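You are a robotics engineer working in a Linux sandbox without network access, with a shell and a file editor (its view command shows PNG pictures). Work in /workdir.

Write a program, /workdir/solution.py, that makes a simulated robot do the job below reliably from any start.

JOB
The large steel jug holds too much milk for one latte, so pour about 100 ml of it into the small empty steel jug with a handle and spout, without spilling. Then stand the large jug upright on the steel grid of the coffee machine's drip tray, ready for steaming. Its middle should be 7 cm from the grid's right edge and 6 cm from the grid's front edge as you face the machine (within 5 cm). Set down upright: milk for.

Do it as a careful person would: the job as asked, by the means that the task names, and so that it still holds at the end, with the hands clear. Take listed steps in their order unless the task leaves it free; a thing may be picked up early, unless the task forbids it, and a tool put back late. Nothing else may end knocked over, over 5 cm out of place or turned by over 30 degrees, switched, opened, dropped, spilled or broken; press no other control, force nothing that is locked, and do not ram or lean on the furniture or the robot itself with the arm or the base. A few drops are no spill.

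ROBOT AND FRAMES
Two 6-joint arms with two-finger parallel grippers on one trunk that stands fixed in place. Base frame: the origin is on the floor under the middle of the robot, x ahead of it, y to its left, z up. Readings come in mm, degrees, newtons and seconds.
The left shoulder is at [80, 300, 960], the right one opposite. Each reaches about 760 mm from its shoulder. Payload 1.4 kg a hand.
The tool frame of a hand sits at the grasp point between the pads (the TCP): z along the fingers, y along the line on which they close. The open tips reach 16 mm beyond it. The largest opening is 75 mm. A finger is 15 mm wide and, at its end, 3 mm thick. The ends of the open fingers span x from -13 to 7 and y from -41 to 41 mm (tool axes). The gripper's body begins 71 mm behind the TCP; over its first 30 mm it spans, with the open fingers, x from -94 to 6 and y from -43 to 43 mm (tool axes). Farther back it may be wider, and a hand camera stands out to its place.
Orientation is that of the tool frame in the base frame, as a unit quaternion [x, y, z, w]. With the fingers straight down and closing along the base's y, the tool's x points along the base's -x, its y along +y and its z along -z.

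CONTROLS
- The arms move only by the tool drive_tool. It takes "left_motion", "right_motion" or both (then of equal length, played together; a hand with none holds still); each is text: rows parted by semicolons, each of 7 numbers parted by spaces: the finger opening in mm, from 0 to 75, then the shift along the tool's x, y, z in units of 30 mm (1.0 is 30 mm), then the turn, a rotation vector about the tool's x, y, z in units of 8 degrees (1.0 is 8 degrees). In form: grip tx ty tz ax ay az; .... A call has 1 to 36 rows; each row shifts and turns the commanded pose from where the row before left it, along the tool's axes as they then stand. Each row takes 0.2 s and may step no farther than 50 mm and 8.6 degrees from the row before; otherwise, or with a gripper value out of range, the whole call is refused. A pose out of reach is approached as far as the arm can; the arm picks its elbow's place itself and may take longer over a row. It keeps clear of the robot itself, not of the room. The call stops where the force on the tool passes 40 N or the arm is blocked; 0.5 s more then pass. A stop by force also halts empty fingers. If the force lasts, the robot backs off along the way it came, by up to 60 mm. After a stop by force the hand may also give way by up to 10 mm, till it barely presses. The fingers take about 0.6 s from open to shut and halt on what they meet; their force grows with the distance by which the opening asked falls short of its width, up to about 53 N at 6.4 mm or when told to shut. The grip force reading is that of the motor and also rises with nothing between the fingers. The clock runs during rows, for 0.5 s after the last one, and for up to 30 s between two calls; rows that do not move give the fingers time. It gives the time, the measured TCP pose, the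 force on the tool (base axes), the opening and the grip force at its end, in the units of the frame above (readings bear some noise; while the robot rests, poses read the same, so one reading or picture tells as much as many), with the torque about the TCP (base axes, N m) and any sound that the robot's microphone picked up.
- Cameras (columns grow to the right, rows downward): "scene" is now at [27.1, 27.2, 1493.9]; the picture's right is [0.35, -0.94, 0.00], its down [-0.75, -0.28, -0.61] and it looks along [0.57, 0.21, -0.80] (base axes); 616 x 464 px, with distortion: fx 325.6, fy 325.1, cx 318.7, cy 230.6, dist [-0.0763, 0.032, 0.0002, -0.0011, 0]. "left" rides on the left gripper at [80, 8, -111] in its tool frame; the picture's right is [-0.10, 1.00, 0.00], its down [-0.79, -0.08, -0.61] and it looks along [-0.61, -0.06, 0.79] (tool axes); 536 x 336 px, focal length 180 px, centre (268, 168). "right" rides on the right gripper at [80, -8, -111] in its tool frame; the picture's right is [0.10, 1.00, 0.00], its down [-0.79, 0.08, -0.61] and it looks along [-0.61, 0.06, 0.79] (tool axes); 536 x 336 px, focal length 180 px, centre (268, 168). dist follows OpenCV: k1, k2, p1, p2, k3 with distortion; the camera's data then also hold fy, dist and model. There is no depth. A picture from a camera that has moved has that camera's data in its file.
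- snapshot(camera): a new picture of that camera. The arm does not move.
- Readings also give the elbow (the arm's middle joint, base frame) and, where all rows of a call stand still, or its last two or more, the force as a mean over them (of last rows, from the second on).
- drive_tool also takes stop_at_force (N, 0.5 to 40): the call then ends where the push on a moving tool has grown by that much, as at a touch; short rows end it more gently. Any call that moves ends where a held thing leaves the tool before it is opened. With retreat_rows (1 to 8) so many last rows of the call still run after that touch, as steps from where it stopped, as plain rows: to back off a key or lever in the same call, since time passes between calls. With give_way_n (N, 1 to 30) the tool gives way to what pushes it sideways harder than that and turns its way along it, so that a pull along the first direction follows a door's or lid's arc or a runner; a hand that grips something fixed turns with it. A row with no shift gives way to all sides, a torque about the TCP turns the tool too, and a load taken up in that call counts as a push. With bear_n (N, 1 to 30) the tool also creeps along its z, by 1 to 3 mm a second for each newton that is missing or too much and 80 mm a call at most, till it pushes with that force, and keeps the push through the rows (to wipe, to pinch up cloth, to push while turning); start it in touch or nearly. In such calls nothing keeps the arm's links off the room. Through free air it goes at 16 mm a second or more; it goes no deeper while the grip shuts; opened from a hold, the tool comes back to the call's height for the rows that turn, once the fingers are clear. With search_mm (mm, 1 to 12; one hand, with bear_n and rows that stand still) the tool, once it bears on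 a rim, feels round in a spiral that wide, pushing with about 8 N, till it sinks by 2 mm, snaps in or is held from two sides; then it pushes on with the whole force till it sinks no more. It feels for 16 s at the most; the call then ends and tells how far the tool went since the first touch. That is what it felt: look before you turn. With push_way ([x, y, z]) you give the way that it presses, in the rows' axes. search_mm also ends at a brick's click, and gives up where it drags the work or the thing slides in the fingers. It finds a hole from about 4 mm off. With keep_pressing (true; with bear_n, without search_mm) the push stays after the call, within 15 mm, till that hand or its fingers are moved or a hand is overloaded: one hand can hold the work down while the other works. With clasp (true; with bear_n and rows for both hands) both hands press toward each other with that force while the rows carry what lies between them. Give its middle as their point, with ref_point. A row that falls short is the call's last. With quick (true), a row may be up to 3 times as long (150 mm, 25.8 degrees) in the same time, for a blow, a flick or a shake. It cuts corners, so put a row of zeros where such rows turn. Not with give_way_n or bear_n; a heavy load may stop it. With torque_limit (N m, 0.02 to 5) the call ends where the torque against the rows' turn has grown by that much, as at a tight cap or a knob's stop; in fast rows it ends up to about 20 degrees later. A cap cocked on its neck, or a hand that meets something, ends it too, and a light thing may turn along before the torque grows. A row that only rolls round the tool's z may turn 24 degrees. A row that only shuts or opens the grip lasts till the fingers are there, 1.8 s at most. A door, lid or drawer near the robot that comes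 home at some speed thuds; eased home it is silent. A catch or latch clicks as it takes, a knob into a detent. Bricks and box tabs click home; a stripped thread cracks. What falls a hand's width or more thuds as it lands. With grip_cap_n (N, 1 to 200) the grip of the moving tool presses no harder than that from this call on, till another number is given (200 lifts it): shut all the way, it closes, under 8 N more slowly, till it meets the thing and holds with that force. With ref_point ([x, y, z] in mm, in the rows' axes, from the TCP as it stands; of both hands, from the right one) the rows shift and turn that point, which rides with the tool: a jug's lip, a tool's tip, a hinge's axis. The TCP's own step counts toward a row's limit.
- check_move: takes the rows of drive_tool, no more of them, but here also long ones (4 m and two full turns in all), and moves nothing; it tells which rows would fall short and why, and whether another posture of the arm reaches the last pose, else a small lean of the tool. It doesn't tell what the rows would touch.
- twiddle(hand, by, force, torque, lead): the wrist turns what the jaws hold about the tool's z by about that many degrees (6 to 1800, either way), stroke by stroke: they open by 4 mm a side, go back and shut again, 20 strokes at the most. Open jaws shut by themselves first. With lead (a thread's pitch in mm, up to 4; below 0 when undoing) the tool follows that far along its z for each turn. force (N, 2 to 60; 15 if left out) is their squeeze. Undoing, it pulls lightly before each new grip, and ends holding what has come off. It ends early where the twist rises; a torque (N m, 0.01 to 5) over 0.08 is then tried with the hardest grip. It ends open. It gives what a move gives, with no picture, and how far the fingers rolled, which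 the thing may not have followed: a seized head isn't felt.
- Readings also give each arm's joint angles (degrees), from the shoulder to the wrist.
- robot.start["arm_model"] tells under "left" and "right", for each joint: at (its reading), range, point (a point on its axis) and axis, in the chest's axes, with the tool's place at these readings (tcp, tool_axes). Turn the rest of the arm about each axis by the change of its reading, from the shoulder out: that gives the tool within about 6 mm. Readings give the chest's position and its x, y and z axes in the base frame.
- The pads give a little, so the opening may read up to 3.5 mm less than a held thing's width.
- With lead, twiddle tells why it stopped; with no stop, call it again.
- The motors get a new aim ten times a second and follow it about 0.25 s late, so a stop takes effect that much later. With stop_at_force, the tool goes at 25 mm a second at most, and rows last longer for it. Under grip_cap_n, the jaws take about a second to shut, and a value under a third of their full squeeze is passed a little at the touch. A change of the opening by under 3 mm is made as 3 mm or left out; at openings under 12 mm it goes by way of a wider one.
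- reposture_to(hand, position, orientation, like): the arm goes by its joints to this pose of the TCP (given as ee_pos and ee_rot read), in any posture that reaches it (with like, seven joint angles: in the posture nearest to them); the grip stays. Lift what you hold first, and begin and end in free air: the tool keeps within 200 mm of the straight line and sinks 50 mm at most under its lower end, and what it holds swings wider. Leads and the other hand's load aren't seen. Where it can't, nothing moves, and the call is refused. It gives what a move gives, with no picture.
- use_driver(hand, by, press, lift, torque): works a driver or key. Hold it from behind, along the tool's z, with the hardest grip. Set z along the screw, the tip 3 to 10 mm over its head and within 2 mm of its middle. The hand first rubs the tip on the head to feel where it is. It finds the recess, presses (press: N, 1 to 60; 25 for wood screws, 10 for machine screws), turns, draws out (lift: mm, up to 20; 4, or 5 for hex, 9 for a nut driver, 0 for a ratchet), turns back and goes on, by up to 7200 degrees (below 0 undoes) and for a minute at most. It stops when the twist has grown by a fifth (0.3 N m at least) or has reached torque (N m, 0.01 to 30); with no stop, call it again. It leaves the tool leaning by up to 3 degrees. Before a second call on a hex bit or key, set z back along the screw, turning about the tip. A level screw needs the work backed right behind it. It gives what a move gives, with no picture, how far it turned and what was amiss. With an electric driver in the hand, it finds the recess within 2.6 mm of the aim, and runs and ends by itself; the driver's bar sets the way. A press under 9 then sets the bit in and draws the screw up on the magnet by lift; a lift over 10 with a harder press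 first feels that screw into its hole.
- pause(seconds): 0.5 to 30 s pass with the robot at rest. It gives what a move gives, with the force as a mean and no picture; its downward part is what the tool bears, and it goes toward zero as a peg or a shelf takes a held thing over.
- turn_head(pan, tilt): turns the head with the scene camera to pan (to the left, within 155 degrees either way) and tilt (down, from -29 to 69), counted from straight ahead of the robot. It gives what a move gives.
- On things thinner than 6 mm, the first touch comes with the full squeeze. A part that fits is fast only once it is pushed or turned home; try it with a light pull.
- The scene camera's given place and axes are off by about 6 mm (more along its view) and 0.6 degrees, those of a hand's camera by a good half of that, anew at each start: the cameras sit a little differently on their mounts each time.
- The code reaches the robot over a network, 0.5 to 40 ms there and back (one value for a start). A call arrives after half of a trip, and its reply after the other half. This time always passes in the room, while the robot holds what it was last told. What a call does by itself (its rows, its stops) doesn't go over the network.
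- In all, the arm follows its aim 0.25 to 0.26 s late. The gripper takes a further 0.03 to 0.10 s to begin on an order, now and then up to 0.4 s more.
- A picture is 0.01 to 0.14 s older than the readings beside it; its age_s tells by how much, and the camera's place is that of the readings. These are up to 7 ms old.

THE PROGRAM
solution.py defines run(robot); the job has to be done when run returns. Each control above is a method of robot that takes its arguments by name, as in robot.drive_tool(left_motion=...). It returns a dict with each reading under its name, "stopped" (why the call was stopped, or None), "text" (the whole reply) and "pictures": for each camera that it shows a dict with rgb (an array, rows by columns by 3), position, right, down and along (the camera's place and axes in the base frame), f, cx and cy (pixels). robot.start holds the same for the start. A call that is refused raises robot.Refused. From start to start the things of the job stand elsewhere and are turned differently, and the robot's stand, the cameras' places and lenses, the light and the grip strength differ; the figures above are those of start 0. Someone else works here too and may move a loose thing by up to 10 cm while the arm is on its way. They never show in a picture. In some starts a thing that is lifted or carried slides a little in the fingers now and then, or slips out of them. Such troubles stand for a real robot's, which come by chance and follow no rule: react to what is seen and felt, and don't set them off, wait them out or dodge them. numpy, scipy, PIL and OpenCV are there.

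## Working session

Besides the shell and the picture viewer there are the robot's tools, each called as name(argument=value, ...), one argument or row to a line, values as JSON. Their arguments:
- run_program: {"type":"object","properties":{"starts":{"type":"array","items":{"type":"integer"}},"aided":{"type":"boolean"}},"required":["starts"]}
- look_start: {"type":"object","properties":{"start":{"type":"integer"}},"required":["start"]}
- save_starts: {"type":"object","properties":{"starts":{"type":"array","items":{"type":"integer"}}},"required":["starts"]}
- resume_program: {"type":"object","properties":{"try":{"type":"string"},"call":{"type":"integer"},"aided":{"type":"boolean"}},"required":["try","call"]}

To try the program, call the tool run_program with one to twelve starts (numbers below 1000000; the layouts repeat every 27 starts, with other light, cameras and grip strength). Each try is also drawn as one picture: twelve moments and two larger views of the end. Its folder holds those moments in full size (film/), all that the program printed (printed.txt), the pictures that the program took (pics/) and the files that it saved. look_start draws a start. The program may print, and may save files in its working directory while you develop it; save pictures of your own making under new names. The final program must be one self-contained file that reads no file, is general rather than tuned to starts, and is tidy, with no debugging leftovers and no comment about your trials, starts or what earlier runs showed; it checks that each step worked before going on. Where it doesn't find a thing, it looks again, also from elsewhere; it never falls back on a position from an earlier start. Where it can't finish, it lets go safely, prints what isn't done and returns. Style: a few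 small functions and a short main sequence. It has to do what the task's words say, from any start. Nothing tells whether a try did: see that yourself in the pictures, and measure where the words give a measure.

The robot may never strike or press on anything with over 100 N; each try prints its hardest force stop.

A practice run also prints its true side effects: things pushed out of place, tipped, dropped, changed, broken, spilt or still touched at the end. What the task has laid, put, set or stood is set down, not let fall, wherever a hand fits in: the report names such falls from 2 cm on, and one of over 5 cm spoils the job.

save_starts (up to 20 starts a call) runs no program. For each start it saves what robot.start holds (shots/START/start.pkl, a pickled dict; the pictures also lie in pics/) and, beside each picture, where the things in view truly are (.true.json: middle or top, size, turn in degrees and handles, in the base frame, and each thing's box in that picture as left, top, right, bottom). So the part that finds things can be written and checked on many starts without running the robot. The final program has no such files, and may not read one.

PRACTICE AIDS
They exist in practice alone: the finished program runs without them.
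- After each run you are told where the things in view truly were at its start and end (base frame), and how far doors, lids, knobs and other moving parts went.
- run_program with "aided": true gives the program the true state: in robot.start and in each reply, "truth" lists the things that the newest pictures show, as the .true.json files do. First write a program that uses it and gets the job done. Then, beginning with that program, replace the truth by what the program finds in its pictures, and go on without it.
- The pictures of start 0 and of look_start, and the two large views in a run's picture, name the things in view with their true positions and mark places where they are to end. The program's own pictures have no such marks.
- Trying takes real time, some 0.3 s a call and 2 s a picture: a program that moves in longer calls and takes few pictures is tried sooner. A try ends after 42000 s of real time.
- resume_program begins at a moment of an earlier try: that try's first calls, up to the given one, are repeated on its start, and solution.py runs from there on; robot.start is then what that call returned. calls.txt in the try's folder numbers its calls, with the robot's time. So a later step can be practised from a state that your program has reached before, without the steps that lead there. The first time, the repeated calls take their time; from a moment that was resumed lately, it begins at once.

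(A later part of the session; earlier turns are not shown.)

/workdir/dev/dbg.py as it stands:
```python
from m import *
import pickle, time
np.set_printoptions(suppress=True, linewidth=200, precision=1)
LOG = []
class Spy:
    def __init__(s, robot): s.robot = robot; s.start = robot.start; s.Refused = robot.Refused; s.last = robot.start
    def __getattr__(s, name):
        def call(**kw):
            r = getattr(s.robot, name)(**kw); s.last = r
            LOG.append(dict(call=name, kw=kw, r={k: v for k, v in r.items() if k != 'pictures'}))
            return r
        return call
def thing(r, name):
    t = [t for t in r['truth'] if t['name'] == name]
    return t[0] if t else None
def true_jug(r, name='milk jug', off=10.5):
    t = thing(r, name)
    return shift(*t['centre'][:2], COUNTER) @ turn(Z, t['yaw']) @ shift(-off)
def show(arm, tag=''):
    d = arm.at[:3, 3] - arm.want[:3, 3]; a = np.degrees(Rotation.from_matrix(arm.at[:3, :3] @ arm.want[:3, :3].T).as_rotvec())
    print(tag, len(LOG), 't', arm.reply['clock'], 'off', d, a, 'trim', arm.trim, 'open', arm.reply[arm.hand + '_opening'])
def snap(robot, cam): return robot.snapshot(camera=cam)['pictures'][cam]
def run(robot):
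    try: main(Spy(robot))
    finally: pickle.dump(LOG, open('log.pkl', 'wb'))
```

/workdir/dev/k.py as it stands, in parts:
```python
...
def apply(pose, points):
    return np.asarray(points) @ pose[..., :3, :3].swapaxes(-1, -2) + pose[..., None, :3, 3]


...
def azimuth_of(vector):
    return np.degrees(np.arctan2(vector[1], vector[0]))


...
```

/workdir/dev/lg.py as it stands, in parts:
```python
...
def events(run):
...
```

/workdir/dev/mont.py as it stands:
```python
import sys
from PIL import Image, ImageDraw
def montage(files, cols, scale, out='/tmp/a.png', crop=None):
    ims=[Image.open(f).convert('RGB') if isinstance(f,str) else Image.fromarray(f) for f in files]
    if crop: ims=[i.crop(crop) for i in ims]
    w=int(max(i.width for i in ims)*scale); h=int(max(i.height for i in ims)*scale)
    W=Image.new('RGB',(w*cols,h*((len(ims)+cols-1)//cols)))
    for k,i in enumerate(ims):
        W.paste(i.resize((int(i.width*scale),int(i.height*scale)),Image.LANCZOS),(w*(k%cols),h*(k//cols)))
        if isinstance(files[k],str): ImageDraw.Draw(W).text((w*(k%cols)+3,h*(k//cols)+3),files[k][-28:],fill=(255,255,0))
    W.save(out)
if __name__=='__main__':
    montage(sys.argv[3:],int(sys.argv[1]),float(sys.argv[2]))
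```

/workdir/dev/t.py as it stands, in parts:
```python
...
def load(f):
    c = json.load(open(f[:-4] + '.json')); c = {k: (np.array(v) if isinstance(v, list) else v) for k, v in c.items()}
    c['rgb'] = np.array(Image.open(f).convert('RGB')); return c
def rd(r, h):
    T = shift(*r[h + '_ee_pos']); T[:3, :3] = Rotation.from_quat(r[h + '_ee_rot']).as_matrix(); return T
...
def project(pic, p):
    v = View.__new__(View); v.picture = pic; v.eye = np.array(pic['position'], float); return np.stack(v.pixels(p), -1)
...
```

```bash
cd /workdir/dev; cat j.py
```

```text
from m import *


# ---------------------------------------------------------------- the job

class Job:
    """The robot's arms and what it has found out so far."""

    def __init__(self, robot):
        self.robot, self.arms = robot, {hand: Arm(robot, hand) for hand in SIDE}
        self.room = self.jug = self.hold = None
        self.volume, self.poured, self.lead, self.steepest = USUAL_FILL, 0.0, POUR_LEAD, 0.0
        self.tipped = self.placed = False

    def view(self, camera="scene"):
        return View(self.robot.snapshot(camera=camera)["pictures"][camera])


def weight_of(volume):
    return EMPTY_WEIGHT + 0.0101 * volume


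def travel(job, arm, tool):
    arm.leave(weight_of(job.volume))
    arm.trim = np.zeros(6)
    room = job.room and job.room._replace(large=None if job.hold else job.jug)
    arm.follow(route(room, arm.hand, arm.want, tool, job.hold.grasp.tool if arm.holding else None))


def carry(job, jug):
    travel(job, job.hold.arm, job.hold.tools(jug))
    job.hold.arm.settle(5)


def clear_view(job):
    """Swings both arms out to the sides; a jug that is still held stays upright."""
    if job.hold and not job.hold.arm.holding:
        job.hold = None
    for arm in job.arms.values():
        if arm.opening == 0 and not (job.hold and job.hold.arm is arm):
            arm.release()
        side = SIDE[arm.hand]
        tool = shift(225, 535 * side, 1130) @ tool_axes(55 * side, 55)
        if arm.holding:
            held = job.hold.grasp.tool
            tool = shift(260, 600 * side, 1150) @ turn(Z, 55 * side - azimuth_of(held[:, 2])) @ unshifted(held)
        if not np.allclose(arm.want, tool, atol=0.1):
            travel(job, arm, tool)
        if arm.miss > 15:
            arm.take_stock()


def survey(job):
    """Finds the machine and the jugs that stand on the counter, turning the head until it sees them."""
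    clear_view(job)
    for pan, tilt in HEAD_POSES:
        job.robot.turn_head(pan=pan, tilt=tilt)
        job.robot.pause(seconds=0.5)
        view = job.view()
        machine, machine_match = find_machine(view)
        jugs = find_jugs(view, machine, [SMALL] if job.hold else [SMALL, np.eye(4)])
        if min(machine_match, *(match for _, match in jugs)) > STANDING_MATCH:
            job.room, job.jug = Room(view.eye, machine, jugs[0][0] @ inverse(SMALL)), None if job.hold else jugs[1][0]
            return
    raise Setback("the two jugs and the coffee machine aren't all in sight")


def sight_jug(job, arm, expected, spread, limit):
    """Finds the standing jug with the hand's camera, within a limit of where it is expected."""
    seen, match = job.view(arm.hand).fit(jug_outline, inverse(arm.fix) @ expected, spread)
    if match < CLOSE_MATCH:
        raise Setback("the jug isn't where it stood")
    arm.calibrate(seen)
    jug = arm.fix @ seen
    if np.linalg.norm(jug[:2, 3] - expected[:2, 3]) > limit:
        raise Setback("the jug has moved")
    return jug


def pick_up(job, grasp):
    """Homes in on the jug with the hand's camera, pinches it and lifts it just off the counter."""
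    arm = job.arms[grasp.hand]
    look = approach(job.jug @ grasp.tool)[0]
    travel(job, arm, look)
    arm.settle(5)
    jug = sight_jug(job, arm, job.jug, [16, 16, 12, 3, 3, 5], 45)
    before = approach(jug @ grasp.tool)[1]
    arm.way_out = [look]
    arm.go(before)
    arm.settle(5)
    *_, close, pinch = approach(sight_jug(job, arm, jug, [3, 3, 3, 1.5, 1.5, 2], 14) @ grasp.tool)
    arm.way_out = [before, look]
    arm.go(close, mm=7)
    arm.settle()
    arm.go(pinch, mm=5)
    if arm.miss > 10:
        raise Setback("the fingers are caught on the jug")
    arm.grip(0)
    if not arm.holding:
        raise Setback("the fingers missed the jug")
    job.hold = Hold(arm, grasp, job.jug)
    arm.way_out = [shift(z=carrying_height(grasp)) @ arm.at]
    arm.go(shift(z=SKIM) @ arm.at, mm=2, weight=weight_of(job.volume))


def carrying_height(grasp):
    return CLEAR if grasp.by_handle else 50


def set_down(job, place):
    """Lowers the jug from just above a place, leaves its weight to that, and lets go."""
    hold, arm = job.hold, job.hold.arm
    arm.go(hold.tools(shift(z=4) @ place), mm=2.5, rest=0)
    arm.follow(line(arm.want, hold.tools(shift(z=-3) @ place), mm=0.7), weight=0.0)
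    if hold.jug[2, 3] < place[2, 3] - 25:
        raise Setback("nothing bears the jug there")
    job.jug, job.hold = place, None
    arm.release()


def move_over(job, station):
    """Moves the jug low over the counter and stands it there."""
    arm = job.hold.arm
    arm.way_out = []
    arm.follow(joint_path(arm.hand, [arm.want, job.hold.tools(shift(z=SKIM) @ station)]))
    arm.way_out = [shift(z=50) @ arm.want]
    set_down(job, station)


def stand_aside(job, goal_risks):
    """Stands the carried jug on the counter where another grasp can take it on."""
    hold, lift = job.hold, shift(z=carrying_height(job.hold.grasp))
    stations, onward = plan_stations(job.room, job.room.small, goal_risks)
    lowering = carry_risk(job.room, hold.grasp, lift @ stations) + pick_risk(job.room, hold.grasp, stations)
    risk_ahead, station = best(lowering + onward, stations)
    if risk_ahead == np.inf:
        raise Setback("there is no free place for the jug")
    carry(job, lift @ station)
    hold.arm.way_out = [hold.arm.want]
    hold.arm.go(hold.tools(shift(z=SKIM) @ station))
    set_down(job, station)


def take_hold(job, goal_risk):
    """Gets the jug into a grasp that serves a goal, turning it on the counter first where need be."""
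    for _ in range(6):
        if job.hold and goal_risk(job.room, job.hold.grasp) < np.inf:
            return
        goal_risks = [goal_risk(job.room, grasp) for grasp in GRASPS]
        if job.hold:
            stand_aside(job, goal_risks)
        else:
            risk_ahead, grasp, station = plan_grasp(job.room, job.jug, goal_risks)
            if risk_ahead == np.inf:
                raise Setback("no hand can get at the jug")
            pick_up(job, grasp)
            if station is None:
                return
            move_over(job, station)
        survey(job)
    raise Setback("the jug didn't come into the right grasp")


def pour_risk(room, grasp):
    if not grasp.by_handle:
        return np.inf
    return plan_pour(room, grasp)[0] + plan_gauge(room, grasp)[0] + min(place_risk(room, grasp), 6)


def place_risk(room, grasp):
    return plan_place(room, grasp)[0] if grasp.by_handle else np.inf


def gauge(job):
    """Shows the jug to the head camera, reads how much milk it holds, and books what has left it."""
    hold = job.hold
    carry(job, plan_gauge(job.room, hold.grasp)[1])
    job.robot.pause(seconds=1.0)
    view = job.view()
    volume, contrast = milk_volume(view, hold.find(view, 18))
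    if contrast < MILK_CONTRAST:
        raise Setback("the milk's level can't be made out")
    if job.tipped:
        job.poured += job.volume - volume
        job.lead = job.steepest - tilt_for(volume)
        print(f"Poured so far: {job.poured:.0f} ml")
    job.volume, job.tipped, hold.arm.weight = volume, False, weight_of(volume)


def aim_at_small(job):
    """Checks that the small jug still stands where it did, and corrects the held jug's place by the same picture."""
    hold, stood, view = job.hold, job.room.small @ SMALL, job.view()
    centres, radii = hold.balls()
    shape = partly_hidden(jug_outline, stood, np.r_[centres, apply(hold.jug, [25 * Z, 55 * Z, 85 * Z])], np.r_[radii, 45, 45, 45])
    small, match = view.fit(shape, stood, [5, 5, 0, 0, 0, 4], (2, 1, 1, 1, 0, 0, 0))
    if match < HELD_MATCH or np.linalg.norm(small[:2, 3] - stood[:2, 3]) > 10:
        raise Setback("the small jug isn't where it stood")
    hold.find(view)


def tip(job, ready, steepest, volume_after):
    """Tilts the jug over the small one, first to just short of pouring, then on, and back."""
    hold, arm = job.hold, job.hold.arm
    azimuth = plan_pour(job.room, hold.grasp)[1]

    def tools(first, last, per_row, margin):
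        tilts = np.linspace(first, last, int(abs(last - first) / per_row) + 2)
        return hold.tools(pour_poses(job.room.small, azimuth, tilts, margin))

    carry(job, pour_poses(job.room.small, azimuth, 0.0, 32))
    aim_at_small(job)
    arm.way_out = [arm.want]
    arm.follow(tools(0, ready, 2.5, 28))
    arm.settle(5)
    aim_at_small(job)
    arm.go(tools(ready, ready, 1, 14)[0], mm=5)
    arm.settle(4)
    job.tipped, job.steepest = True, steepest
    arm.follow(tools(ready, steepest, 0.8, 14), weight=weight_of(volume_after), rest=POUR_ROWS)
    arm.follow(np.vstack([tools(steepest, ready, 3, 14), tools(ready, 0, 3.5, 28)]))
    arm.way_out = []


def pour(job):
    """Pours in rounds and reads the level after each; the first falls short on purpose and shows how the jug pours."""
    for _ in range(8):
        take_hold(job, pour_risk)
        gauge(job)
        if job.poured > PORTION - SHORTFALL:
            return
        if pour_risk(job.room, job.hold.grasp) < np.inf:
            volume_after = job.volume - (PORTION - job.poured) * (0.55 if job.poured < 20 else 1.0)
            ready = tilt_for(job.volume) + min(job.lead - POUR_LEAD, 0) - 5
            tip(job, ready, max(tilt_for(volume_after) + job.lead, job.steepest + 1.3), volume_after)
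    raise Setback("the milk doesn't run")


def stand_on_grid(job):
    """Carries the jug to the machine, corrects its place there by a picture, and sets it down on the grid."""
    hold, arm = job.hold, job.hold.arm
    carry(job, plan_showing(job.room, hold.grasp, plan_place(job.room, hold.grasp)[1]))
    hold.find(job.view())
    risk_ahead, target = plan_place(job.room, hold.grasp)
    if risk_ahead == np.inf:
        raise Setback("the jug has turned too far in the fingers")
    way = way_in(target)
    arm.follow(joint_path(arm.hand, [arm.want, *hold.tools(way[:2])]))
    arm.settle(5)
    arm.way_out = list(hold.tools(way[[5, 3, 1]]))
    arm.follow(np.vstack([line(a, b, mm=8) for a, b in zip(hold.tools(way[1:]), hold.tools(way[2:]))]))
    set_down(job, target)
    job.placed = True
    back = arm.way_out[0]
    arm.way_out = [back, shift(-60, 0, 30) @ back]


def stands_on_grid(job):
    clear_view(job)
    jug, match = job.view().fit(jug_outline, job.jug, [12, 12, 0, 0, 0, 8])
    off = apply(inverse(job.room.machine), [jug[:3, 3]])[0, :2] - GOAL
    return match > STANDING_MATCH and np.linalg.norm(off) < 45


def give_up(job):
    try:
        clear_view(job)
        if job.hold:
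            stand_aside(job, np.zeros(len(GRASPS)))
            clear_view(job)
    except Setback as problem:
        print("Can't clear the hands:", problem)
    if job.poured < PORTION - SHORTFALL:
        print(f"Not done: only about {job.poured:.0f} of {PORTION:.0f} ml are poured.")
    print("Not done: the large jug isn't seen standing on the grid.")


def run(robot):
    job = Job(robot)
    for _ in range(ATTEMPTS):
        try:
            if not job.placed:
                survey(job)
                if job.poured <= PORTION - SHORTFALL:
                    pour(job)
                take_hold(job, place_risk)
                stand_on_grid(job)
            if stands_on_grid(job):
                print(f"Done: about {job.poured:.0f} ml are poured, and the large jug stands on the grid.")
                return
            break
        except Setback as problem:
            print("Looking again:", problem)
    give_up(job)
```

```bash
cd /workdir; ls runs/015_start11 runs/015_start11/film runs/015_start11/pics; cat runs/015_start11/printed.txt; cat runs/015_start11/calls.txt | cut -c1-170 | tail -70; cd dev; cat lg.py; python3 lg.py 015_start11
```

```text
runs/015_start11:
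calls.txt
film
film.png
log.pkl
pics
printed.txt
solution.py

runs/015_start11/film:
00_0s.png
01_21s.png
02_40s.png
03_52s.png
04_67s.png
05_79s.png
06_94s.png
07_105s.png
08_128s.png
09_150s.png
10_180s.png
11_200s.png

runs/015_start11/pics:
000_left.json
000_left.png
000_right.json
000_right.png
000_scene.json
000_scene.png
006_scene.json
006_scene.png
010_right.json
010_right.png
012_right.json
012_right.png
023_scene.json
023_scene.png
027_scene.json
027_scene.png
031_scene.json
031_scene.png
041_scene.json
041_scene.png
045_scene.json
045_scene.png
048_scene.json
048_scene.png
057_scene.json
057_scene.png
075_scene.json
075_scene.png
078_left.json
078_left.png
080_left.json
080_left.png
092_scene.json
092_scene.png
104_scene.json
104_scene.png
Poured so far: 67 ml
Poured so far: 107 ml
Done: about 107 ml are poured, and the large jug stands on the grid.
no peek
11 26.1 s drive_tool
12 28.4 s drive_tool
13 30.2 s drive_tool
14 33.8 s drive_tool
15 36.5 s drive_tool
16 38.8 s drive_tool
17 40.4 s pause
18 40.4 s snapshot
19 45.0 s drive_tool
20 46.0 s drive_tool
21 46.0 s snapshot
22 50.9 s drive_tool
23 51.8 s drive_tool
24 51.9 s snapshot
25 54.0 s drive_tool
26 55.0 s drive_tool
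27 62.3 s drive_tool
28 67.5 s drive_tool
29 72.1 s drive_tool
30 73.6 s pause
31 73.6 s snapshot
32 78.7 s drive_tool
33 79.6 s drive_tool
34 79.6 s snapshot
35 85.0 s drive_tool
36 85.0 s snapshot
37 87.3 s drive_tool
38 94.3 s drive_tool
39 99.5 s drive_tool
40 103.7 s drive_tool
41 105.2 s pause
42 105.2 s snapshot
43 113.0 s drive_tool
44 114.0 s drive_tool
45 116.3 s drive_tool
46 118.1 s drive_tool
47 121.2 s drive_tool
48 122.4 s drive_tool
49 124.1 s drive_tool
50 126.1 s drive_tool
51 128.2 s drive_tool
52 136.0 s drive_tool
53 136.7 s drive_tool
54 137.7 s turn_head
55 138.8 s pause
56 138.8 s snapshot
57 149.7 s drive_tool
58 149.7 s snapshot
59 152.2 s drive_tool
60 152.2 s snapshot
61 154.4 s drive_tool
62 155.4 s drive_tool
63 156.3 s drive_tool
64 158.4 s drive_tool
65 160.2 s drive_tool
66 163.5 s drive_tool
67 166.3 s drive_tool
68 168.9 s drive_tool
69 169.8 s drive_tool
70 169.8 s snapshot
71 175.5 s drive_tool
72 179.8 s drive_tool
73 181.8 s drive_tool
74 184.9 s drive_tool
75 186.1 s drive_tool
76 188.6 s drive_tool
77 190.6 s drive_tool
78 192.5 s drive_tool
79 200.1 s drive_tool
80 200.1 s snapshot
from t import *
import sys
def events(run):
    L=pickle.load(open(run+'/log.pkl','rb')); fs=sorted(f for f in glob.glob(run+'/pics/*.png') if not os.path.basename(f).startswith('000')); k=-1; last=None; inside=0; tr=None
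    for e in L:
        c=e['call']
        if c=='snapshot': k+=1; tr=e['r'].get('truth')
        elif 'r' in e and 'left_ee_pos' in e['r']: last=e['r']
        if c=='>find_jugs': inside=1
        if c=='<find_jugs': inside=0
        if inside: continue
        yield e,(fs[k] if k>=0 else None),last,tr
def tj(tr,name='milk jug'):
    t=[t for t in tr or [] if t['name']==name]
    return f"true {t[0]['centre']} {t[0]['yaw']} {t[0]['tilt']}" if t else ''
def cen(J): return f"{apply(J,[[10.5,0,55]])[0].round()} {yaw_of(J):.0f} {np.degrees(np.arccos(min(1,J[2,2]/np.linalg.norm(J[:3,2])))):.1f}"
if __name__=='__main__':
  for run in sys.argv[1:]:
    print('==',run); G={}
    for e,f,m,tr in events('../runs/'+run):
        c=e['call']; n=f and os.path.basename(f)[:5]
        if c=='<fit' and e['shape']!='machine_outline': print(n,e['shape'][:4],f"m {e['match']:.2f} d",(mid(e['pose'])-mid(e['guess'])).round(),rv(inverse(e['guess'])@e['pose']).round(),cen(e['pose']),tj(tr) if e['shape'][0]=='b' else '')
        if c=='<find_jugs': print(n,'survey',[f'{cen(J)} m {s:.2f}' for J,s in e['out']],tj(tr))
        if c=='<calibrate': print('   bias',e['hand'],e['bias'],cen(e['jug']),tj(tr))
        if c=='<milk_volume': print(n,'MILK %.0f %.3f'%e['out'])
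        if c=='<plan_grasp': print('plan %.1f'%e['risk'],e['grasp'],e['station'] is not None and cen(e['station']))
        if c=='<tip': print('tip',np.round(e['args'],1),'reached %.1f'%e['reached'])
        if c in('>set_down','>stand_on_grid','>stand_aside'): print(c)
        if c=='drive_tool':
            r=e['r']; h=[k for k in e['kw'] if 'motion' in k][0][:-7]
            if r['stopped'] or any('reach' in k or 'sound' in k for k in r): print('STOP',r['clock'],r['stopped'],[(k,r[k]) for k in r if 'reach' in k or 'sound' in k],r[h+'_ee_pos'],r[h+'_joint angles'])
            rows=e['kw'][h+'_motion'].split(';')
            g=float(rows[0].split()[0])
            if g!=G.get(h,42): G[h]=g; print('shut' if g==0 else 'open',r['clock'],r[h+'_opening'],tj(r.get('truth')))
== 015_start11
006_s survey ['[507. 178. 945.] 150 0.0 m 0.41', '[470. -94. 955.] -44 0.0 m 0.45'] true [463.0, -100.0, 955.0] -46.0 0
plan 8.1 9 False
010_r jug_ m 0.45 d [-23.  -4.  25.] [2. 1. 0.] [447. -98. 980.] -43 2.2 
   bias right [ 0.   0.3  0.3  3.   0.  -4.2] [ 445. -103.  961.] -43 1.0 true [463.0, -100.0, 955.0] -46.0 0
012_r jug_ m 0.40 d [-3. -2. -2.] [ 0. -1. -0.] [ 443. -104.  977.] -44 1.5 
   bias right [ 0.   0.4  0.4  3.2 -0.  -4. ] [ 441. -106.  959.] -43 1.3 true [463.0, -100.0, 955.0] -46.0 0
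shut 30.2 2.9 true [464.0, -100.0, 955.0] -45.0 1
023_s bare m 0.47 d [-14.  -9.   0.] [-0.  0. 13.] [ 259.   -0. 1152.] 1 0.2 true [256.0, -4.0, 1149.0] 4.0 1
023_s MILK 240 0.212
027_s smal m 0.40 d [-0.  1.  0.] [0. 0. 1.] [507. 179. 945.] 151 0.0 
027_s bare m 0.37 d [9. 9. 0.] [-0.  0. -2.] [ 579.  142. 1076.] -38 0.1 true [575.0, 134.0, 1072.0] -37.0 1
031_s smal m 0.41 d [-0.  0.  0.] [0. 0. 0.] [507. 179. 945.] 150 0.0 
031_s bare m 0.44 d [-3. -4. -3.] [-0.  0. -0.] [ 582.  119. 1063.] -36 42.6 true [583.0, 113.0, 1058.0] -34.0 42
tip [ 42.5  57.5 184.9] reached 57.5
041_s bare m 0.45 d [-6. -1.  0.] [-0. -0.  5.] [ 271.    5. 1149.] -7 0.5 true [267.0, 0.0, 1145.0] -9.0 1
041_s MILK 173 0.212
045_s smal m 0.39 d [-1.  2.  0.] [0. 0. 1.] [506. 180. 945.] 151 0.0 
045_s bare m 0.36 d [11.  1. -1.] [-0. -0. -0.] [ 581.  135. 1075.] -37 0.4 true [574.0, 129.0, 1072.0] -38.0 2
048_s smal m 0.38 d [-0.  0.  0.] [0. 0. 1.] [506. 178. 945.] 151 0.0 
048_s bare m 0.45 d [-1. -4. -3.] [ 0. -0.  1.] [ 585.  122. 1057.] -34 46.9 true [583.0, 115.0, 1054.0] -36.0 47
tip [ 47.3  60.7 139.9] reached 60.7
057_s bare m 0.49 d [-8.  1. -3.] [ 0. -0. -0.] [ 267.    8. 1145.] -0 0.5 true [260.0, 2.0, 1145.0] 0.0 1
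057_s MILK 133 0.128
>stand_aside
>set_down
open 124.1 41.8 true [487.0, 33.0, 955.0] -84.0 0
075_s survey ['[508. 179. 945.] 150 0.0 m 0.39', '[496.  39. 955.] -85 0.0 m 0.45'] true [487.0, 33.0, 955.0] -84.0 0
plan 2.5 3 False
078_l jug_ m 0.45 d [-19.   1.   5.] [-2.  1.  2.] [477.  40. 960.] -83 2.0 
   bias left [ 0.   0.2  0.1 -0.5  0.   0.6] [477.  38. 959.] -83 1.9 true [487.0, 33.0, 955.0] -84.0 0
080_l jug_ m 0.42 d [-4. -2.  1.] [1. 1. 1.] [473.  36. 961.] -82 1.7 
   bias left [ 0.   0.3  0.2 -0.6 -0.   1.1] [473.  36. 958.] -82 0.6 true [487.0, 33.0, 955.0] -84.0 0
shut 160.2 2.7 true [488.0, 32.0, 955.0] -84.0 0
>stand_on_grid
092_s bare m 0.42 d [11. -0. -1.] [ 0. -0.  1.] [ 653.   77. 1089.] -84 0.0 true [635.0, 71.0, 1091.0] -87.0 1
>set_down
open 188.6 41.6 true [755.0, 66.0, 1016.0] -135.0 0
104_s jug_ m 0.39 d [-14. -13.   0.] [ 0.  0. -7.] [ 769.   69. 1016.] -139 0.0 
```

```bash
cd /workdir; python3 -c "
from PIL import Image
import glob
R='runs/015_start11/pics/'
fs=['006','027','031','045','048','075','104']
ims=[Image.open(R+f+'_scene.png').crop((150,130,400,330)).resize((625,500),Image.LANCZOS) for f in fs]
W=Image.new('RGB',(625*3,1000))
for i,k in enumerate([0,2,3,4,5,6]): W.paste(ims[k],(625*(i%3),500*(i//3)))
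W.save('/tmp/a.png')
"
```

```text
(no output)
```

View /tmp/a.png

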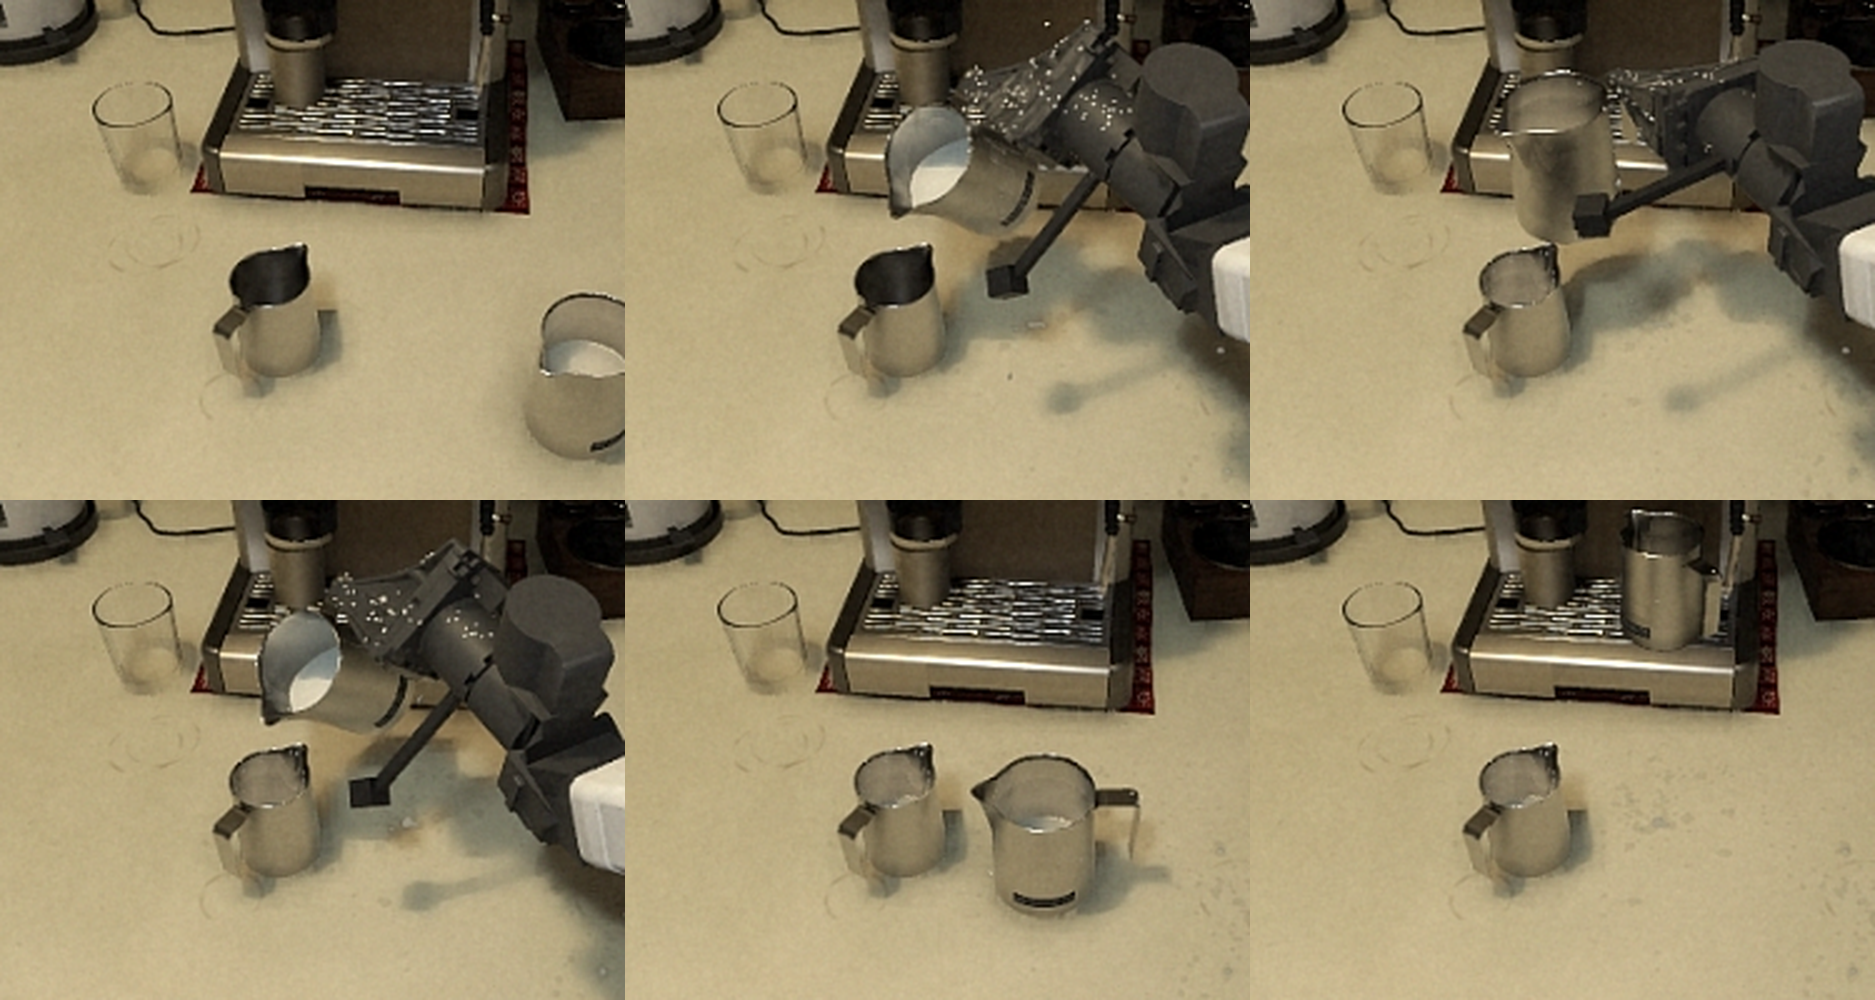

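```bash
cd /workdir; python3 -c "
from PIL import Image, ImageOps
import glob
R='runs/015_start11/pics/'
fs=['006','023','027','031','041','045','048','057','075','092','104']
W=Image.new('RGB',(480*4,390*3))
for i,f in enumerate(fs):
    im=Image.open(R+f+'_scene.png').crop((270,220,430,350)).resize((480,390),Image.LANCZOS)
    im=im.point(lambda v: max(0,min(255,(v-110)*2.6)))
    W.paste(im,(480*(i%4),390*(i//4)))
W.save('/tmp/a.png')
"
```

```text
(no output)
```

View /tmp/a.png

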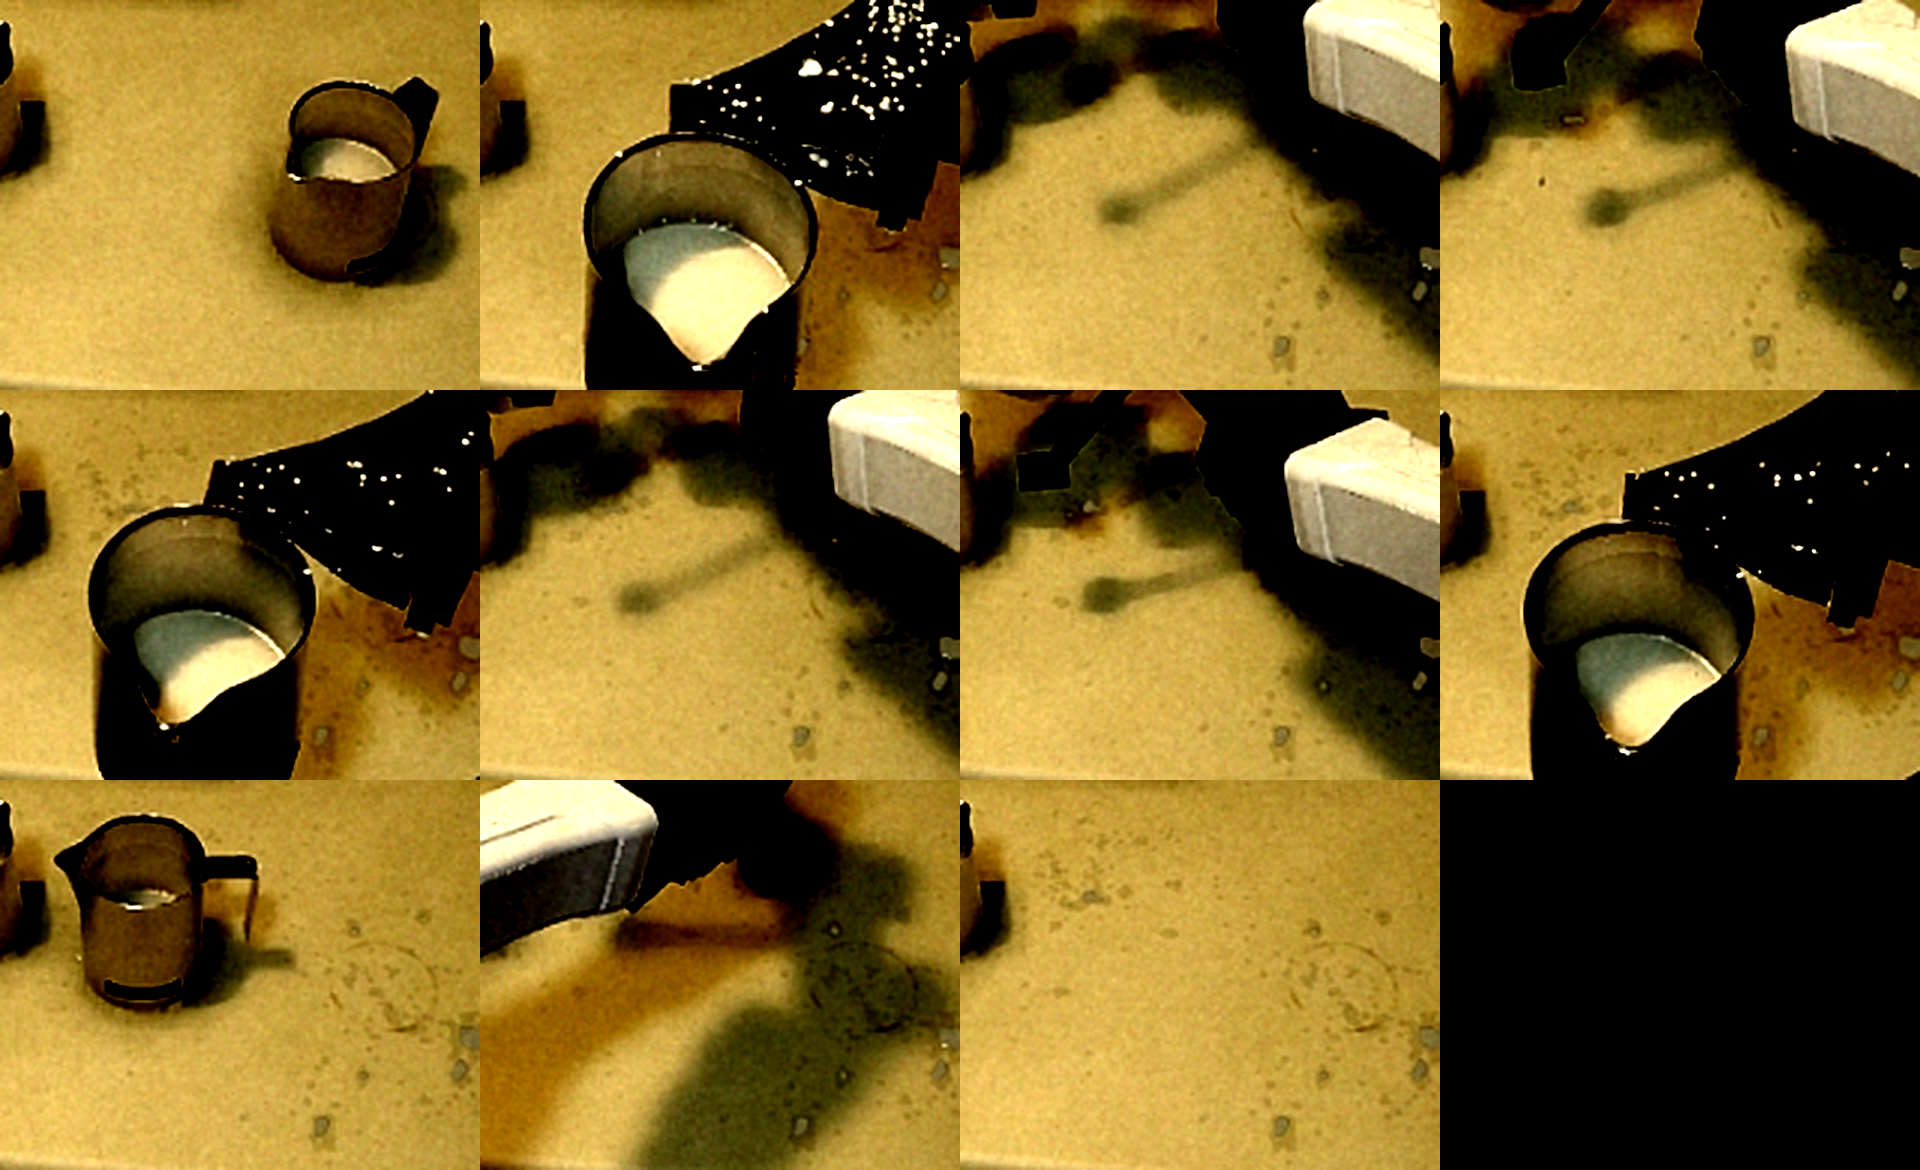

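```bash
cd /workdir/dev; cat seq.py; cat t.py | head -30; python3 - <<'E'
from t import *
L=pickle.load(open('../runs/015_start11/log.pkl','rb'))
for e in L:
    if 'r' in e and e['call']=='drive_tool' and 26<e['r']['clock']<46:
        r=e['r']; print(r['text'][:900] if r['clock']>30 and r['clock']<40 else r['clock']); print([ (t['centre'],t['yaw'],t['tilt']) for t in r.get('truth',[]) if t['name']=='milk jug']); print(len(e['kw']['right_motion'].split(';')))
        if 30<r['clock']<40: print(np.array([[float(x) for x in row.split()] for row in e['kw']['right_motion'].split(';')])*[1,30,30,30,8,8,8])
E
```

```text
from t import *
import sys
L=pickle.load(open('../runs/'+sys.argv[1]+'/log.pkl','rb')); n=0; a,b=int(sys.argv[2]),int(sys.argv[3])
for e in L:
    if 'r' not in e:
        if a<=n<=b and e['call'][0]=='>' and e['call']!='>fit': print(e['call'])
        continue
    n+=1
    if not a<=n<=b: continue
    r=e['r']
    if e['call']=='drive_tool':
        h=[k for k in e['kw'] if 'motion' in k][0][:-7]; rows=e['kw'][h+'_motion'].split(';'); T=rd(r,h)
        t=[t for t in r.get('truth',[]) if t['name']=='milk jug']
        print(n,r['clock'],h[0],len(rows),rows[-1].split()[0][:4],r[h+'_ee_pos'],'z',T[:3,2].round(2),'y',T[:3,1].round(2),'F',r[h+'_contact_force'],r[h+'_opening'],r['stopped'] or '',[(k,r[k]) for k in r if 'reach' in k or 'sound' in k] or '',(t[0]['centre'],t[0]['yaw'],t[0]['tilt']) if t else '')
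    else:
        t=[t for t in r.get('truth',[]) if t['name']=='milk jug']
        print(n,e['call'],e['kw'],(t[0]['centre'],t[0]['yaw'],t[0]['tilt']) if t else '')
from v import *
from dbg import *
import json, glob, os
from PIL import Image
from mont import montage
def load(f):
    c = json.load(open(f[:-4] + '.json')); c = {k: (np.array(v) if isinstance(v, list) else v) for k, v in c.items()}
    c['rgb'] = np.array(Image.open(f).convert('RGB')); return c
def rd(r, h):
    T = shift(*r[h + '_ee_pos']); T[:3, :3] = Rotation.from_quat(r[h + '_ee_rot']).as_matrix(); return T
def shots(run):
    """(picture file, snapshot reply, last move reply)"""
    L = pickle.load(open(run + '/log.pkl', 'rb')); fs = sorted(f for f in glob.glob(run + '/pics/*.png') if not os.path.basename(f).startswith('000')); out = []; last = None
    for e in L:
        if e['call'] == 'snapshot': out.append((fs[len(out)], e['r'], last))
        elif 'left_ee_pos' in e['r']: last = e['r']
    return out
def draw(pic, ptsets, z=4, size=None, centre=None, gamma=.8):
    us = [project(pic, p) for p in ptsets]; u = np.vstack(us)
    if size is None: size = int((u.max(0) - u.min(0)).max() + 24)
    c = (((u.min(0) + u.max(0)) / 2 if centre is None else np.array(centre)) - size / 2).astype(int)
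    if z > 20: z = z / size
    im = np.array(Image.fromarray(pic['rgb']).crop((*c, *(c + size))).point(lambda v: 255 * (v / 255) ** gamma).resize((int(size * z), int(size * z)), Image.BICUBIC))
    for uu, col in zip(us, [(255, 0, 0), (0, 255, 0), (0, 120, 255), (255, 255, 0)] * 5):
        for q in (uu - c + .5) * z - .5: cv2.circle(im, tuple(int(a) for a in q * 8), 9, col, -1, cv2.LINE_AA, 3)
    return im
def rv(A): return np.degrees(Rotation.from_matrix(A[:3, :3]).as_rotvec())
def mid(J): return apply(J, [[0, 0, 70.]])[0]
def project(pic, p):
    v = View.__new__(View); v.picture = pic; v.eye = np.array(pic['position'], float); return np.stack(v.pixels(p), -1)
26.1
[([463.0, -100.0, 955.0], -46.0, 0)]
7
28.4
[([464.0, -100.0, 955.0], -46.0, 0)]
9
clock: 30.2
left_ee_pos: [223.7, 535.8, 1133.3]
left_ee_rot: [-0.441, 0.846, 0.141, 0.266]
left_contact_force: [1.5, -0.4, 0.1]
left_mean force: [1.04, 0.52, 0.01]
left_ft_torque: [-0.03, 0.05, 0.0]
left_opening: 42.0
left_finger_force: 0.1
left_joint angles: [-55.1, -10.4, 0.0, 81.6, 73.7, 90.2, -0.1]
left_elbow: [44.0, 277.1, 1220.1]
right_ee_pos: [471.4, -135.2, 1019.8]
right_ee_rot: [0.267, 0.637, 0.669, 0.276]
right_contact_force: [-2.1, -0.2, 0.4]
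right_mean force: [-2.68, -0.74, 1.15]
right_ft_torque: [0.22, -0.12, 0.02]
right_opening: 2.9
right_finger_force: 55.9
right_joint angles: [2.9, 18.2, 0.0, 139.5, -71.3, 48.2, 92.8]
right_elbow: [162.0, -294.9, 1210.8]
right joints allow a turn about the tool's z of: [20.0, -210.0]
chest position: [-0.0, 0.1, 959.9]
chest axes: [[1.0, 0.0, 0.0], [0.0, 1.0, 0.0], [0.0, 0.0, 1.0]]
head pan, tilt: [4.9, 44.9]
[([464.0, -100.0, 955.0], -45.0, 1)]
5
[[ 0.  0. -0. -0.  0. -0. -0.]
 [ 0.  0.  0.  0.  0. -0.  0.]
 [ 0.  0.  0.  0.  0. -0.  0.]
 [ 0.  0.  0.  0.  0. -0.  0.]
 [ 0.  0.  0.  0.  0. -0.  0.]]
clock: 33.8
left_ee_pos: [223.7, 535.8, 1133.3]
left_ee_rot: [-0.441, 0.846, 0.141, 0.266]
left_contact_force: [1.8, -0.1, 0.5]
left_mean force: [0.92, 0.55, -0.13]
left_ft_torque: [-0.01, 0.07, 0.0]
left_opening: 42.0
left_finger_force: 0.1
left_joint angles: [-55.1, -10.4, 0.0, 81.6, 73.7, 90.2, -0.1]
left_elbow: [44.0, 277.1, 1220.1]
right_ee_pos: [470.7, -134.3, 1031.9]
right_ee_rot: [0.277, 0.64, 0.664, 0.269]
right_contact_force: [2.7, 0.9, -9.8]
right_mean force: [-0.84, -0.51, -7.3]
right_ft_torque: [-0.15, -0.17, -0.15]
right_opening: 2.9
right_finger_force: 56.0
right_joint angles: [3.1, 14.5, 0.0, 138.8, -65.3, 48.6, 92.8]
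right_elbow: [146.0, -294.9, 1215.8]
right joints allow a turn about the tool's z of: [20.0, -210.0]
chest position: [0.1, 0.1, 959.9]
chest axes: [[1.0, 0.0, -0.0001], [0.0, 1.0, 0.0], [0.0001, 0.0, 1.0]]
head pan, tilt: [4.9, 44.9]
[([462.0, -99.0, 964.0], -45.0, 2)]
14
[[ 0.   0.7  8.8 -0.1 -0.9  0.1 -0.5]
 [ 0.   0.4  6.4  0.1 -0.7  0.1 -0.3]
 [ 0.   0.2  4.1  0.3 -0.4  0.1 -0.1]
 [ 0.   0.2  4.1  0.3 -0.4  0.1 -0.1]
 [ 0.   0.2  4.1  0.3 -0.4  0.1 -0.1]
 [ 0.   0.2  4.   0.3 -0.4  0.1 -0.1]
 [ 0.   0.2  4.   0.3 -0.4  0.1 -0.1]
 [ 0.   0.2  4.   0.3 -0.4  0.1 -0.1]
 [ 0.   0.2  4.1  0.3 -0.4  0.1 -0.1]
 [ 0.   0.2  4.1  0.3 -0.4  0.1 -0.1]
 [ 0.   0.2  4.1  0.3 -0.4  0.1 -0.1]
 [ 0.   0.2  4.1  0.4 -0.4  0.1 -0.1]
 [ 0.  -0.  -0.  -0.   0.   0.  -0. ]
 [ 0.  -0.  -0.  -0.   0.   0.  -0. ]]
clock: 36.5
left_ee_pos: [223.7, 535.8, 1133.3]
left_ee_rot: [-0.441, 0.846, 0.141, 0.266]
left_contact_force: [0.9, 0.1, 0.4]
left_ft_torque: [-0.07, 0.04, 0.01]
left_opening: 42.0
left_finger_force: 0.1
left_joint angles: [-55.1, -10.4, 0.0, 81.6, 73.7, 90.2, -0.1]
left_elbow: [44.0, 277.1, 1220.1]
right_ee_pos: [468.7, -131.8, 1138.1]
right_ee_rot: [0.27, 0.636, 0.67, 0.271]
right_contact_force: [0.0, 0.7, -7.6]
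right_ft_torque: [-0.12, -0.27, -0.03]
right_opening: 2.9
right_finger_force: 56.4
right_joint angles: [3.5, -0.7, 0.0, 127.4, -40.0, 48.5, 93.2]
right_elbow: [77.0, -299.0, 1224.1]
right joints allow a turn about the tool's z of: [20.0, -210.0]
chest position: [0.1, 0.1, 959.9]
chest axes: [[1.0, 0.0, -0.0001], [0.0, 1.0, 0.0], [0.0001, 0.0, 1.0]]
head pan, tilt: [4.9, 44.9]
[([447.0, -100.0, 1069.0], -26.0, 1)]
11
[[ 0.   0.1  9.6  0.8 -0.   0.  -0. ]
 [ 0.   0.2  9.6  0.8 -0.   0.  -0. ]
 [ 0.   0.2  9.6  0.8 -0.   0.  -0. ]
 [ 0.   0.2  9.6  0.8 -0.   0.  -0. ]
 [ 0.   0.2  9.6  0.8 -0.   0.  -0. ]
 [ 0.   0.2  9.6  0.8 -0.   0.  -0. ]
 [ 0.   0.2  9.6  0.8 -0.   0.  -0. ]
 [ 0.   0.2  9.5  0.8 -0.   0.  -0. ]
 [ 0.   0.2  9.5  0.8 -0.   0.  -0. ]
 [ 0.   0.2  9.5  0.8 -0.   0.  -0. ]
 [ 0.   0.2  9.5  0.7 -0.   0.  -0. ]]
clock: 38.8
left_ee_pos: [223.7, 535.8, 1133.3]
left_ee_rot: [-0.441, 0.846, 0.141, 0.266]
left_contact_force: [0.5, 0.6, -0.2]
left_mean force: [1.3, 0.02, 0.19]
left_ft_torque: [-0.06, 0.06, -0.02]
left_opening: 42.0
left_finger_force: 0.1
left_joint angles: [-55.1, -10.4, 0.0, 81.6, 73.7, 90.2, -0.1]
left_elbow: [44.0, 277.1, 1220.1]
right_ee_pos: [285.3, -15.2, 1217.8]
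right_ee_rot: [0.089, 0.686, 0.718, 0.078]
right_contact_force: [0.1, -0.1, -6.1]
right_mean force: [0.9, 0.8, -6.11]
right_ft_torque: [-0.01, -0.32, -0.06]
right_opening: 2.9
right_finger_force: 56.2
right_joint angles: [26.3, -20.1, 0.0, 124.5, -18.3, 39.9, 94.1]
right_elbow: [-4.1, -330.9, 1207.9]
right joints allow a turn about the tool's z of: [20.0, -210.0]
chest position: [-0.0, 0.1, 959.9]
chest axes: [[1.0, 0.0, 0.0], [0.0, 1.0, 0.0], [0.0, 0.0, 1.0]]
head pan, tilt: [4.9, 44.9]
[([256.0, -4.0, 1149.0], 4.0, 1)]
9
[[ 0.  33.1 11.6  2.5  0.2  4.9  0.7]
 [ 0.  31.7 11.5  2.5  0.1  4.4  0.7]
 [ 0.  31.7 11.   2.   0.1  4.4  0.6]
 [ 0.  31.6 10.5  1.5  0.1  4.4  0.6]
 [ 0.  31.5 10.   0.9  0.2  4.4  0.6]
 [ 0.  31.4  9.4  0.4  0.2  4.4  0.6]
 [ 0.  31.3  8.8 -0.2  0.2  4.4  0.6]
 [ 0.  -0.   0.   0.   0.  -0.  -0. ]
 [ 0.  -0.   0.   0.   0.  -0.  -0. ]]
45.0
[([574.0, 133.0, 1066.0], -37.0, 2)]
18
```

```bash
cd /workdir/dev; cat rel.py; ls ../runs | tr '\n' ' '
```

```text
from t import *
import sys
L=pickle.load(open('../runs/'+sys.argv[1]+'/log.pkl','rb')); n=0
for e in L:
    if 'r' not in e: continue
    n+=1; r=e['r']
    if e['call']=='drive_tool':
        h=[k for k in e['kw'] if 'motion' in k][0][:-7]; rows=e['kw'][h+'_motion'].split(';'); T=rd(r,h)
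        t=[t for t in r.get('truth',[]) if t['name']=='milk jug']
        if t and float(rows[-1].split()[0])==0:
            t=t[0]; az=azimuth_of(T[:3,2]); c=apply(inverse(T),[t['centre']])[0]
            print(n,r['clock'],len(rows),'az %.0f'%az,'rel yaw %.0f'%((t['yaw']-az+180)%360-180),'tilt',t['tilt'],'read tilt %.1f'%np.degrees(np.arccos(abs(T[2,1]))),'pitch %.1f'%np.degrees(np.arcsin(-T[2,2])),'c',c.round(),r[h+'_opening'],r[h+'_finger_force'],r[h+'_joint angles'])
003_start0 004_start14 005_start0 006_start0 006_start1 006_start10 006_start11 006_start2 006_start3 006_start4 006_start5 006_start6 006_start7 006_start8 006_start9 007_start22 008_start22 008_start3 009_start22 010_start22 011_start3 012_start3 013_start1 013_start22 013_start3 014_start1 014_start12 014_start14 014_start6 015_start0 015_start11 015_start13 015_start2 015_start4 015_start5 
```

```bash
cd /workdir/dev; cat > sl.py <<'E'
from t import *
import sys
for run in sys.argv[1:]:
    try: L=pickle.load(open('../runs/'+run+'/log.pkl','rb'))
    except Exception as e: print(run,'no log'); continue
    n=0; prev=None; out=[]; tin=0; pc=0
    for e in L:
        if 'r' not in e: continue
        n+=1; r=e['r']
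        if e['call']=='drive_tool':
            h=[k for k in e['kw'] if 'motion' in k][0][:-7]; rows=e['kw'][h+'_motion'].split(';'); T=rd(r,h)
            t=[t for t in r.get('truth',[]) if t['name']=='milk jug']
            if t and float(rows[-1].split()[0])==0:
                t=t[0]; az=azimuth_of(T[:3,2]); ry=(t['yaw']-az+180)%360-180
                if t['tilt']<12:
                    if prev is not None and abs((ry-prev+180)%360-180)>3.5: out.append(f"[{n} t{r['clock']:.0f} {(ry-prev+180)%360-180:+.0f} o{r[h+'_opening']} z{t['centre'][2]:.0f}]")
                    prev=ry
                tin+=r['clock']-pc
            elif float(rows[-1].split()[0])>0 and r[h+'_opening']>20 and prev is not None and h==ph: prev=None
            if float(rows[-1].split()[0])==0: ph=h
        pc=r.get('clock',pc)
    print(run,'held %.0fs'%tin,' '.join(out))
E
python3 sl.py $(ls ../runs | sed -n '4,$p')
```

```text
Traceback (most recent call last):
  File "/workdir/dev/sl.py", line 10, in <module>
    if e['call']=='drive_tool':
       ~^^^^^^^^
KeyError: 'call'
```

```bash
cd /workdir/dev; python3 - <<'E'
from lg import *
ims=[]
for run in sorted(os.listdir('../runs')):
    if run<'013': continue
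    for e,f,m,tr in events('../runs/'+run):
        if e['call']=='<milk_volume':
            pic=load(f); u=project(pic,apply(e['jug'],[[30,0,80.]]))[0]
            im=Image.fromarray(pic['rgb']).crop((int(u[0])-90,int(u[1])-70,int(u[0])+90,int(u[1])+70)).resize((378,294),Image.LANCZOS)
            im=np.array(im); cv2.putText(im,run,(4,14),0,.5,(255,0,0),1); ims.append(im); break
W=np.zeros((294*3,378*4,3),np.uint8)
for i,im in enumerate(ims): W[294*(i//4):294*(i//4+1),378*(i%4):378*(i%4+1)]=im
Image.fromarray(W).save('/tmp/a.png')
E
```

```text
(no output)
```

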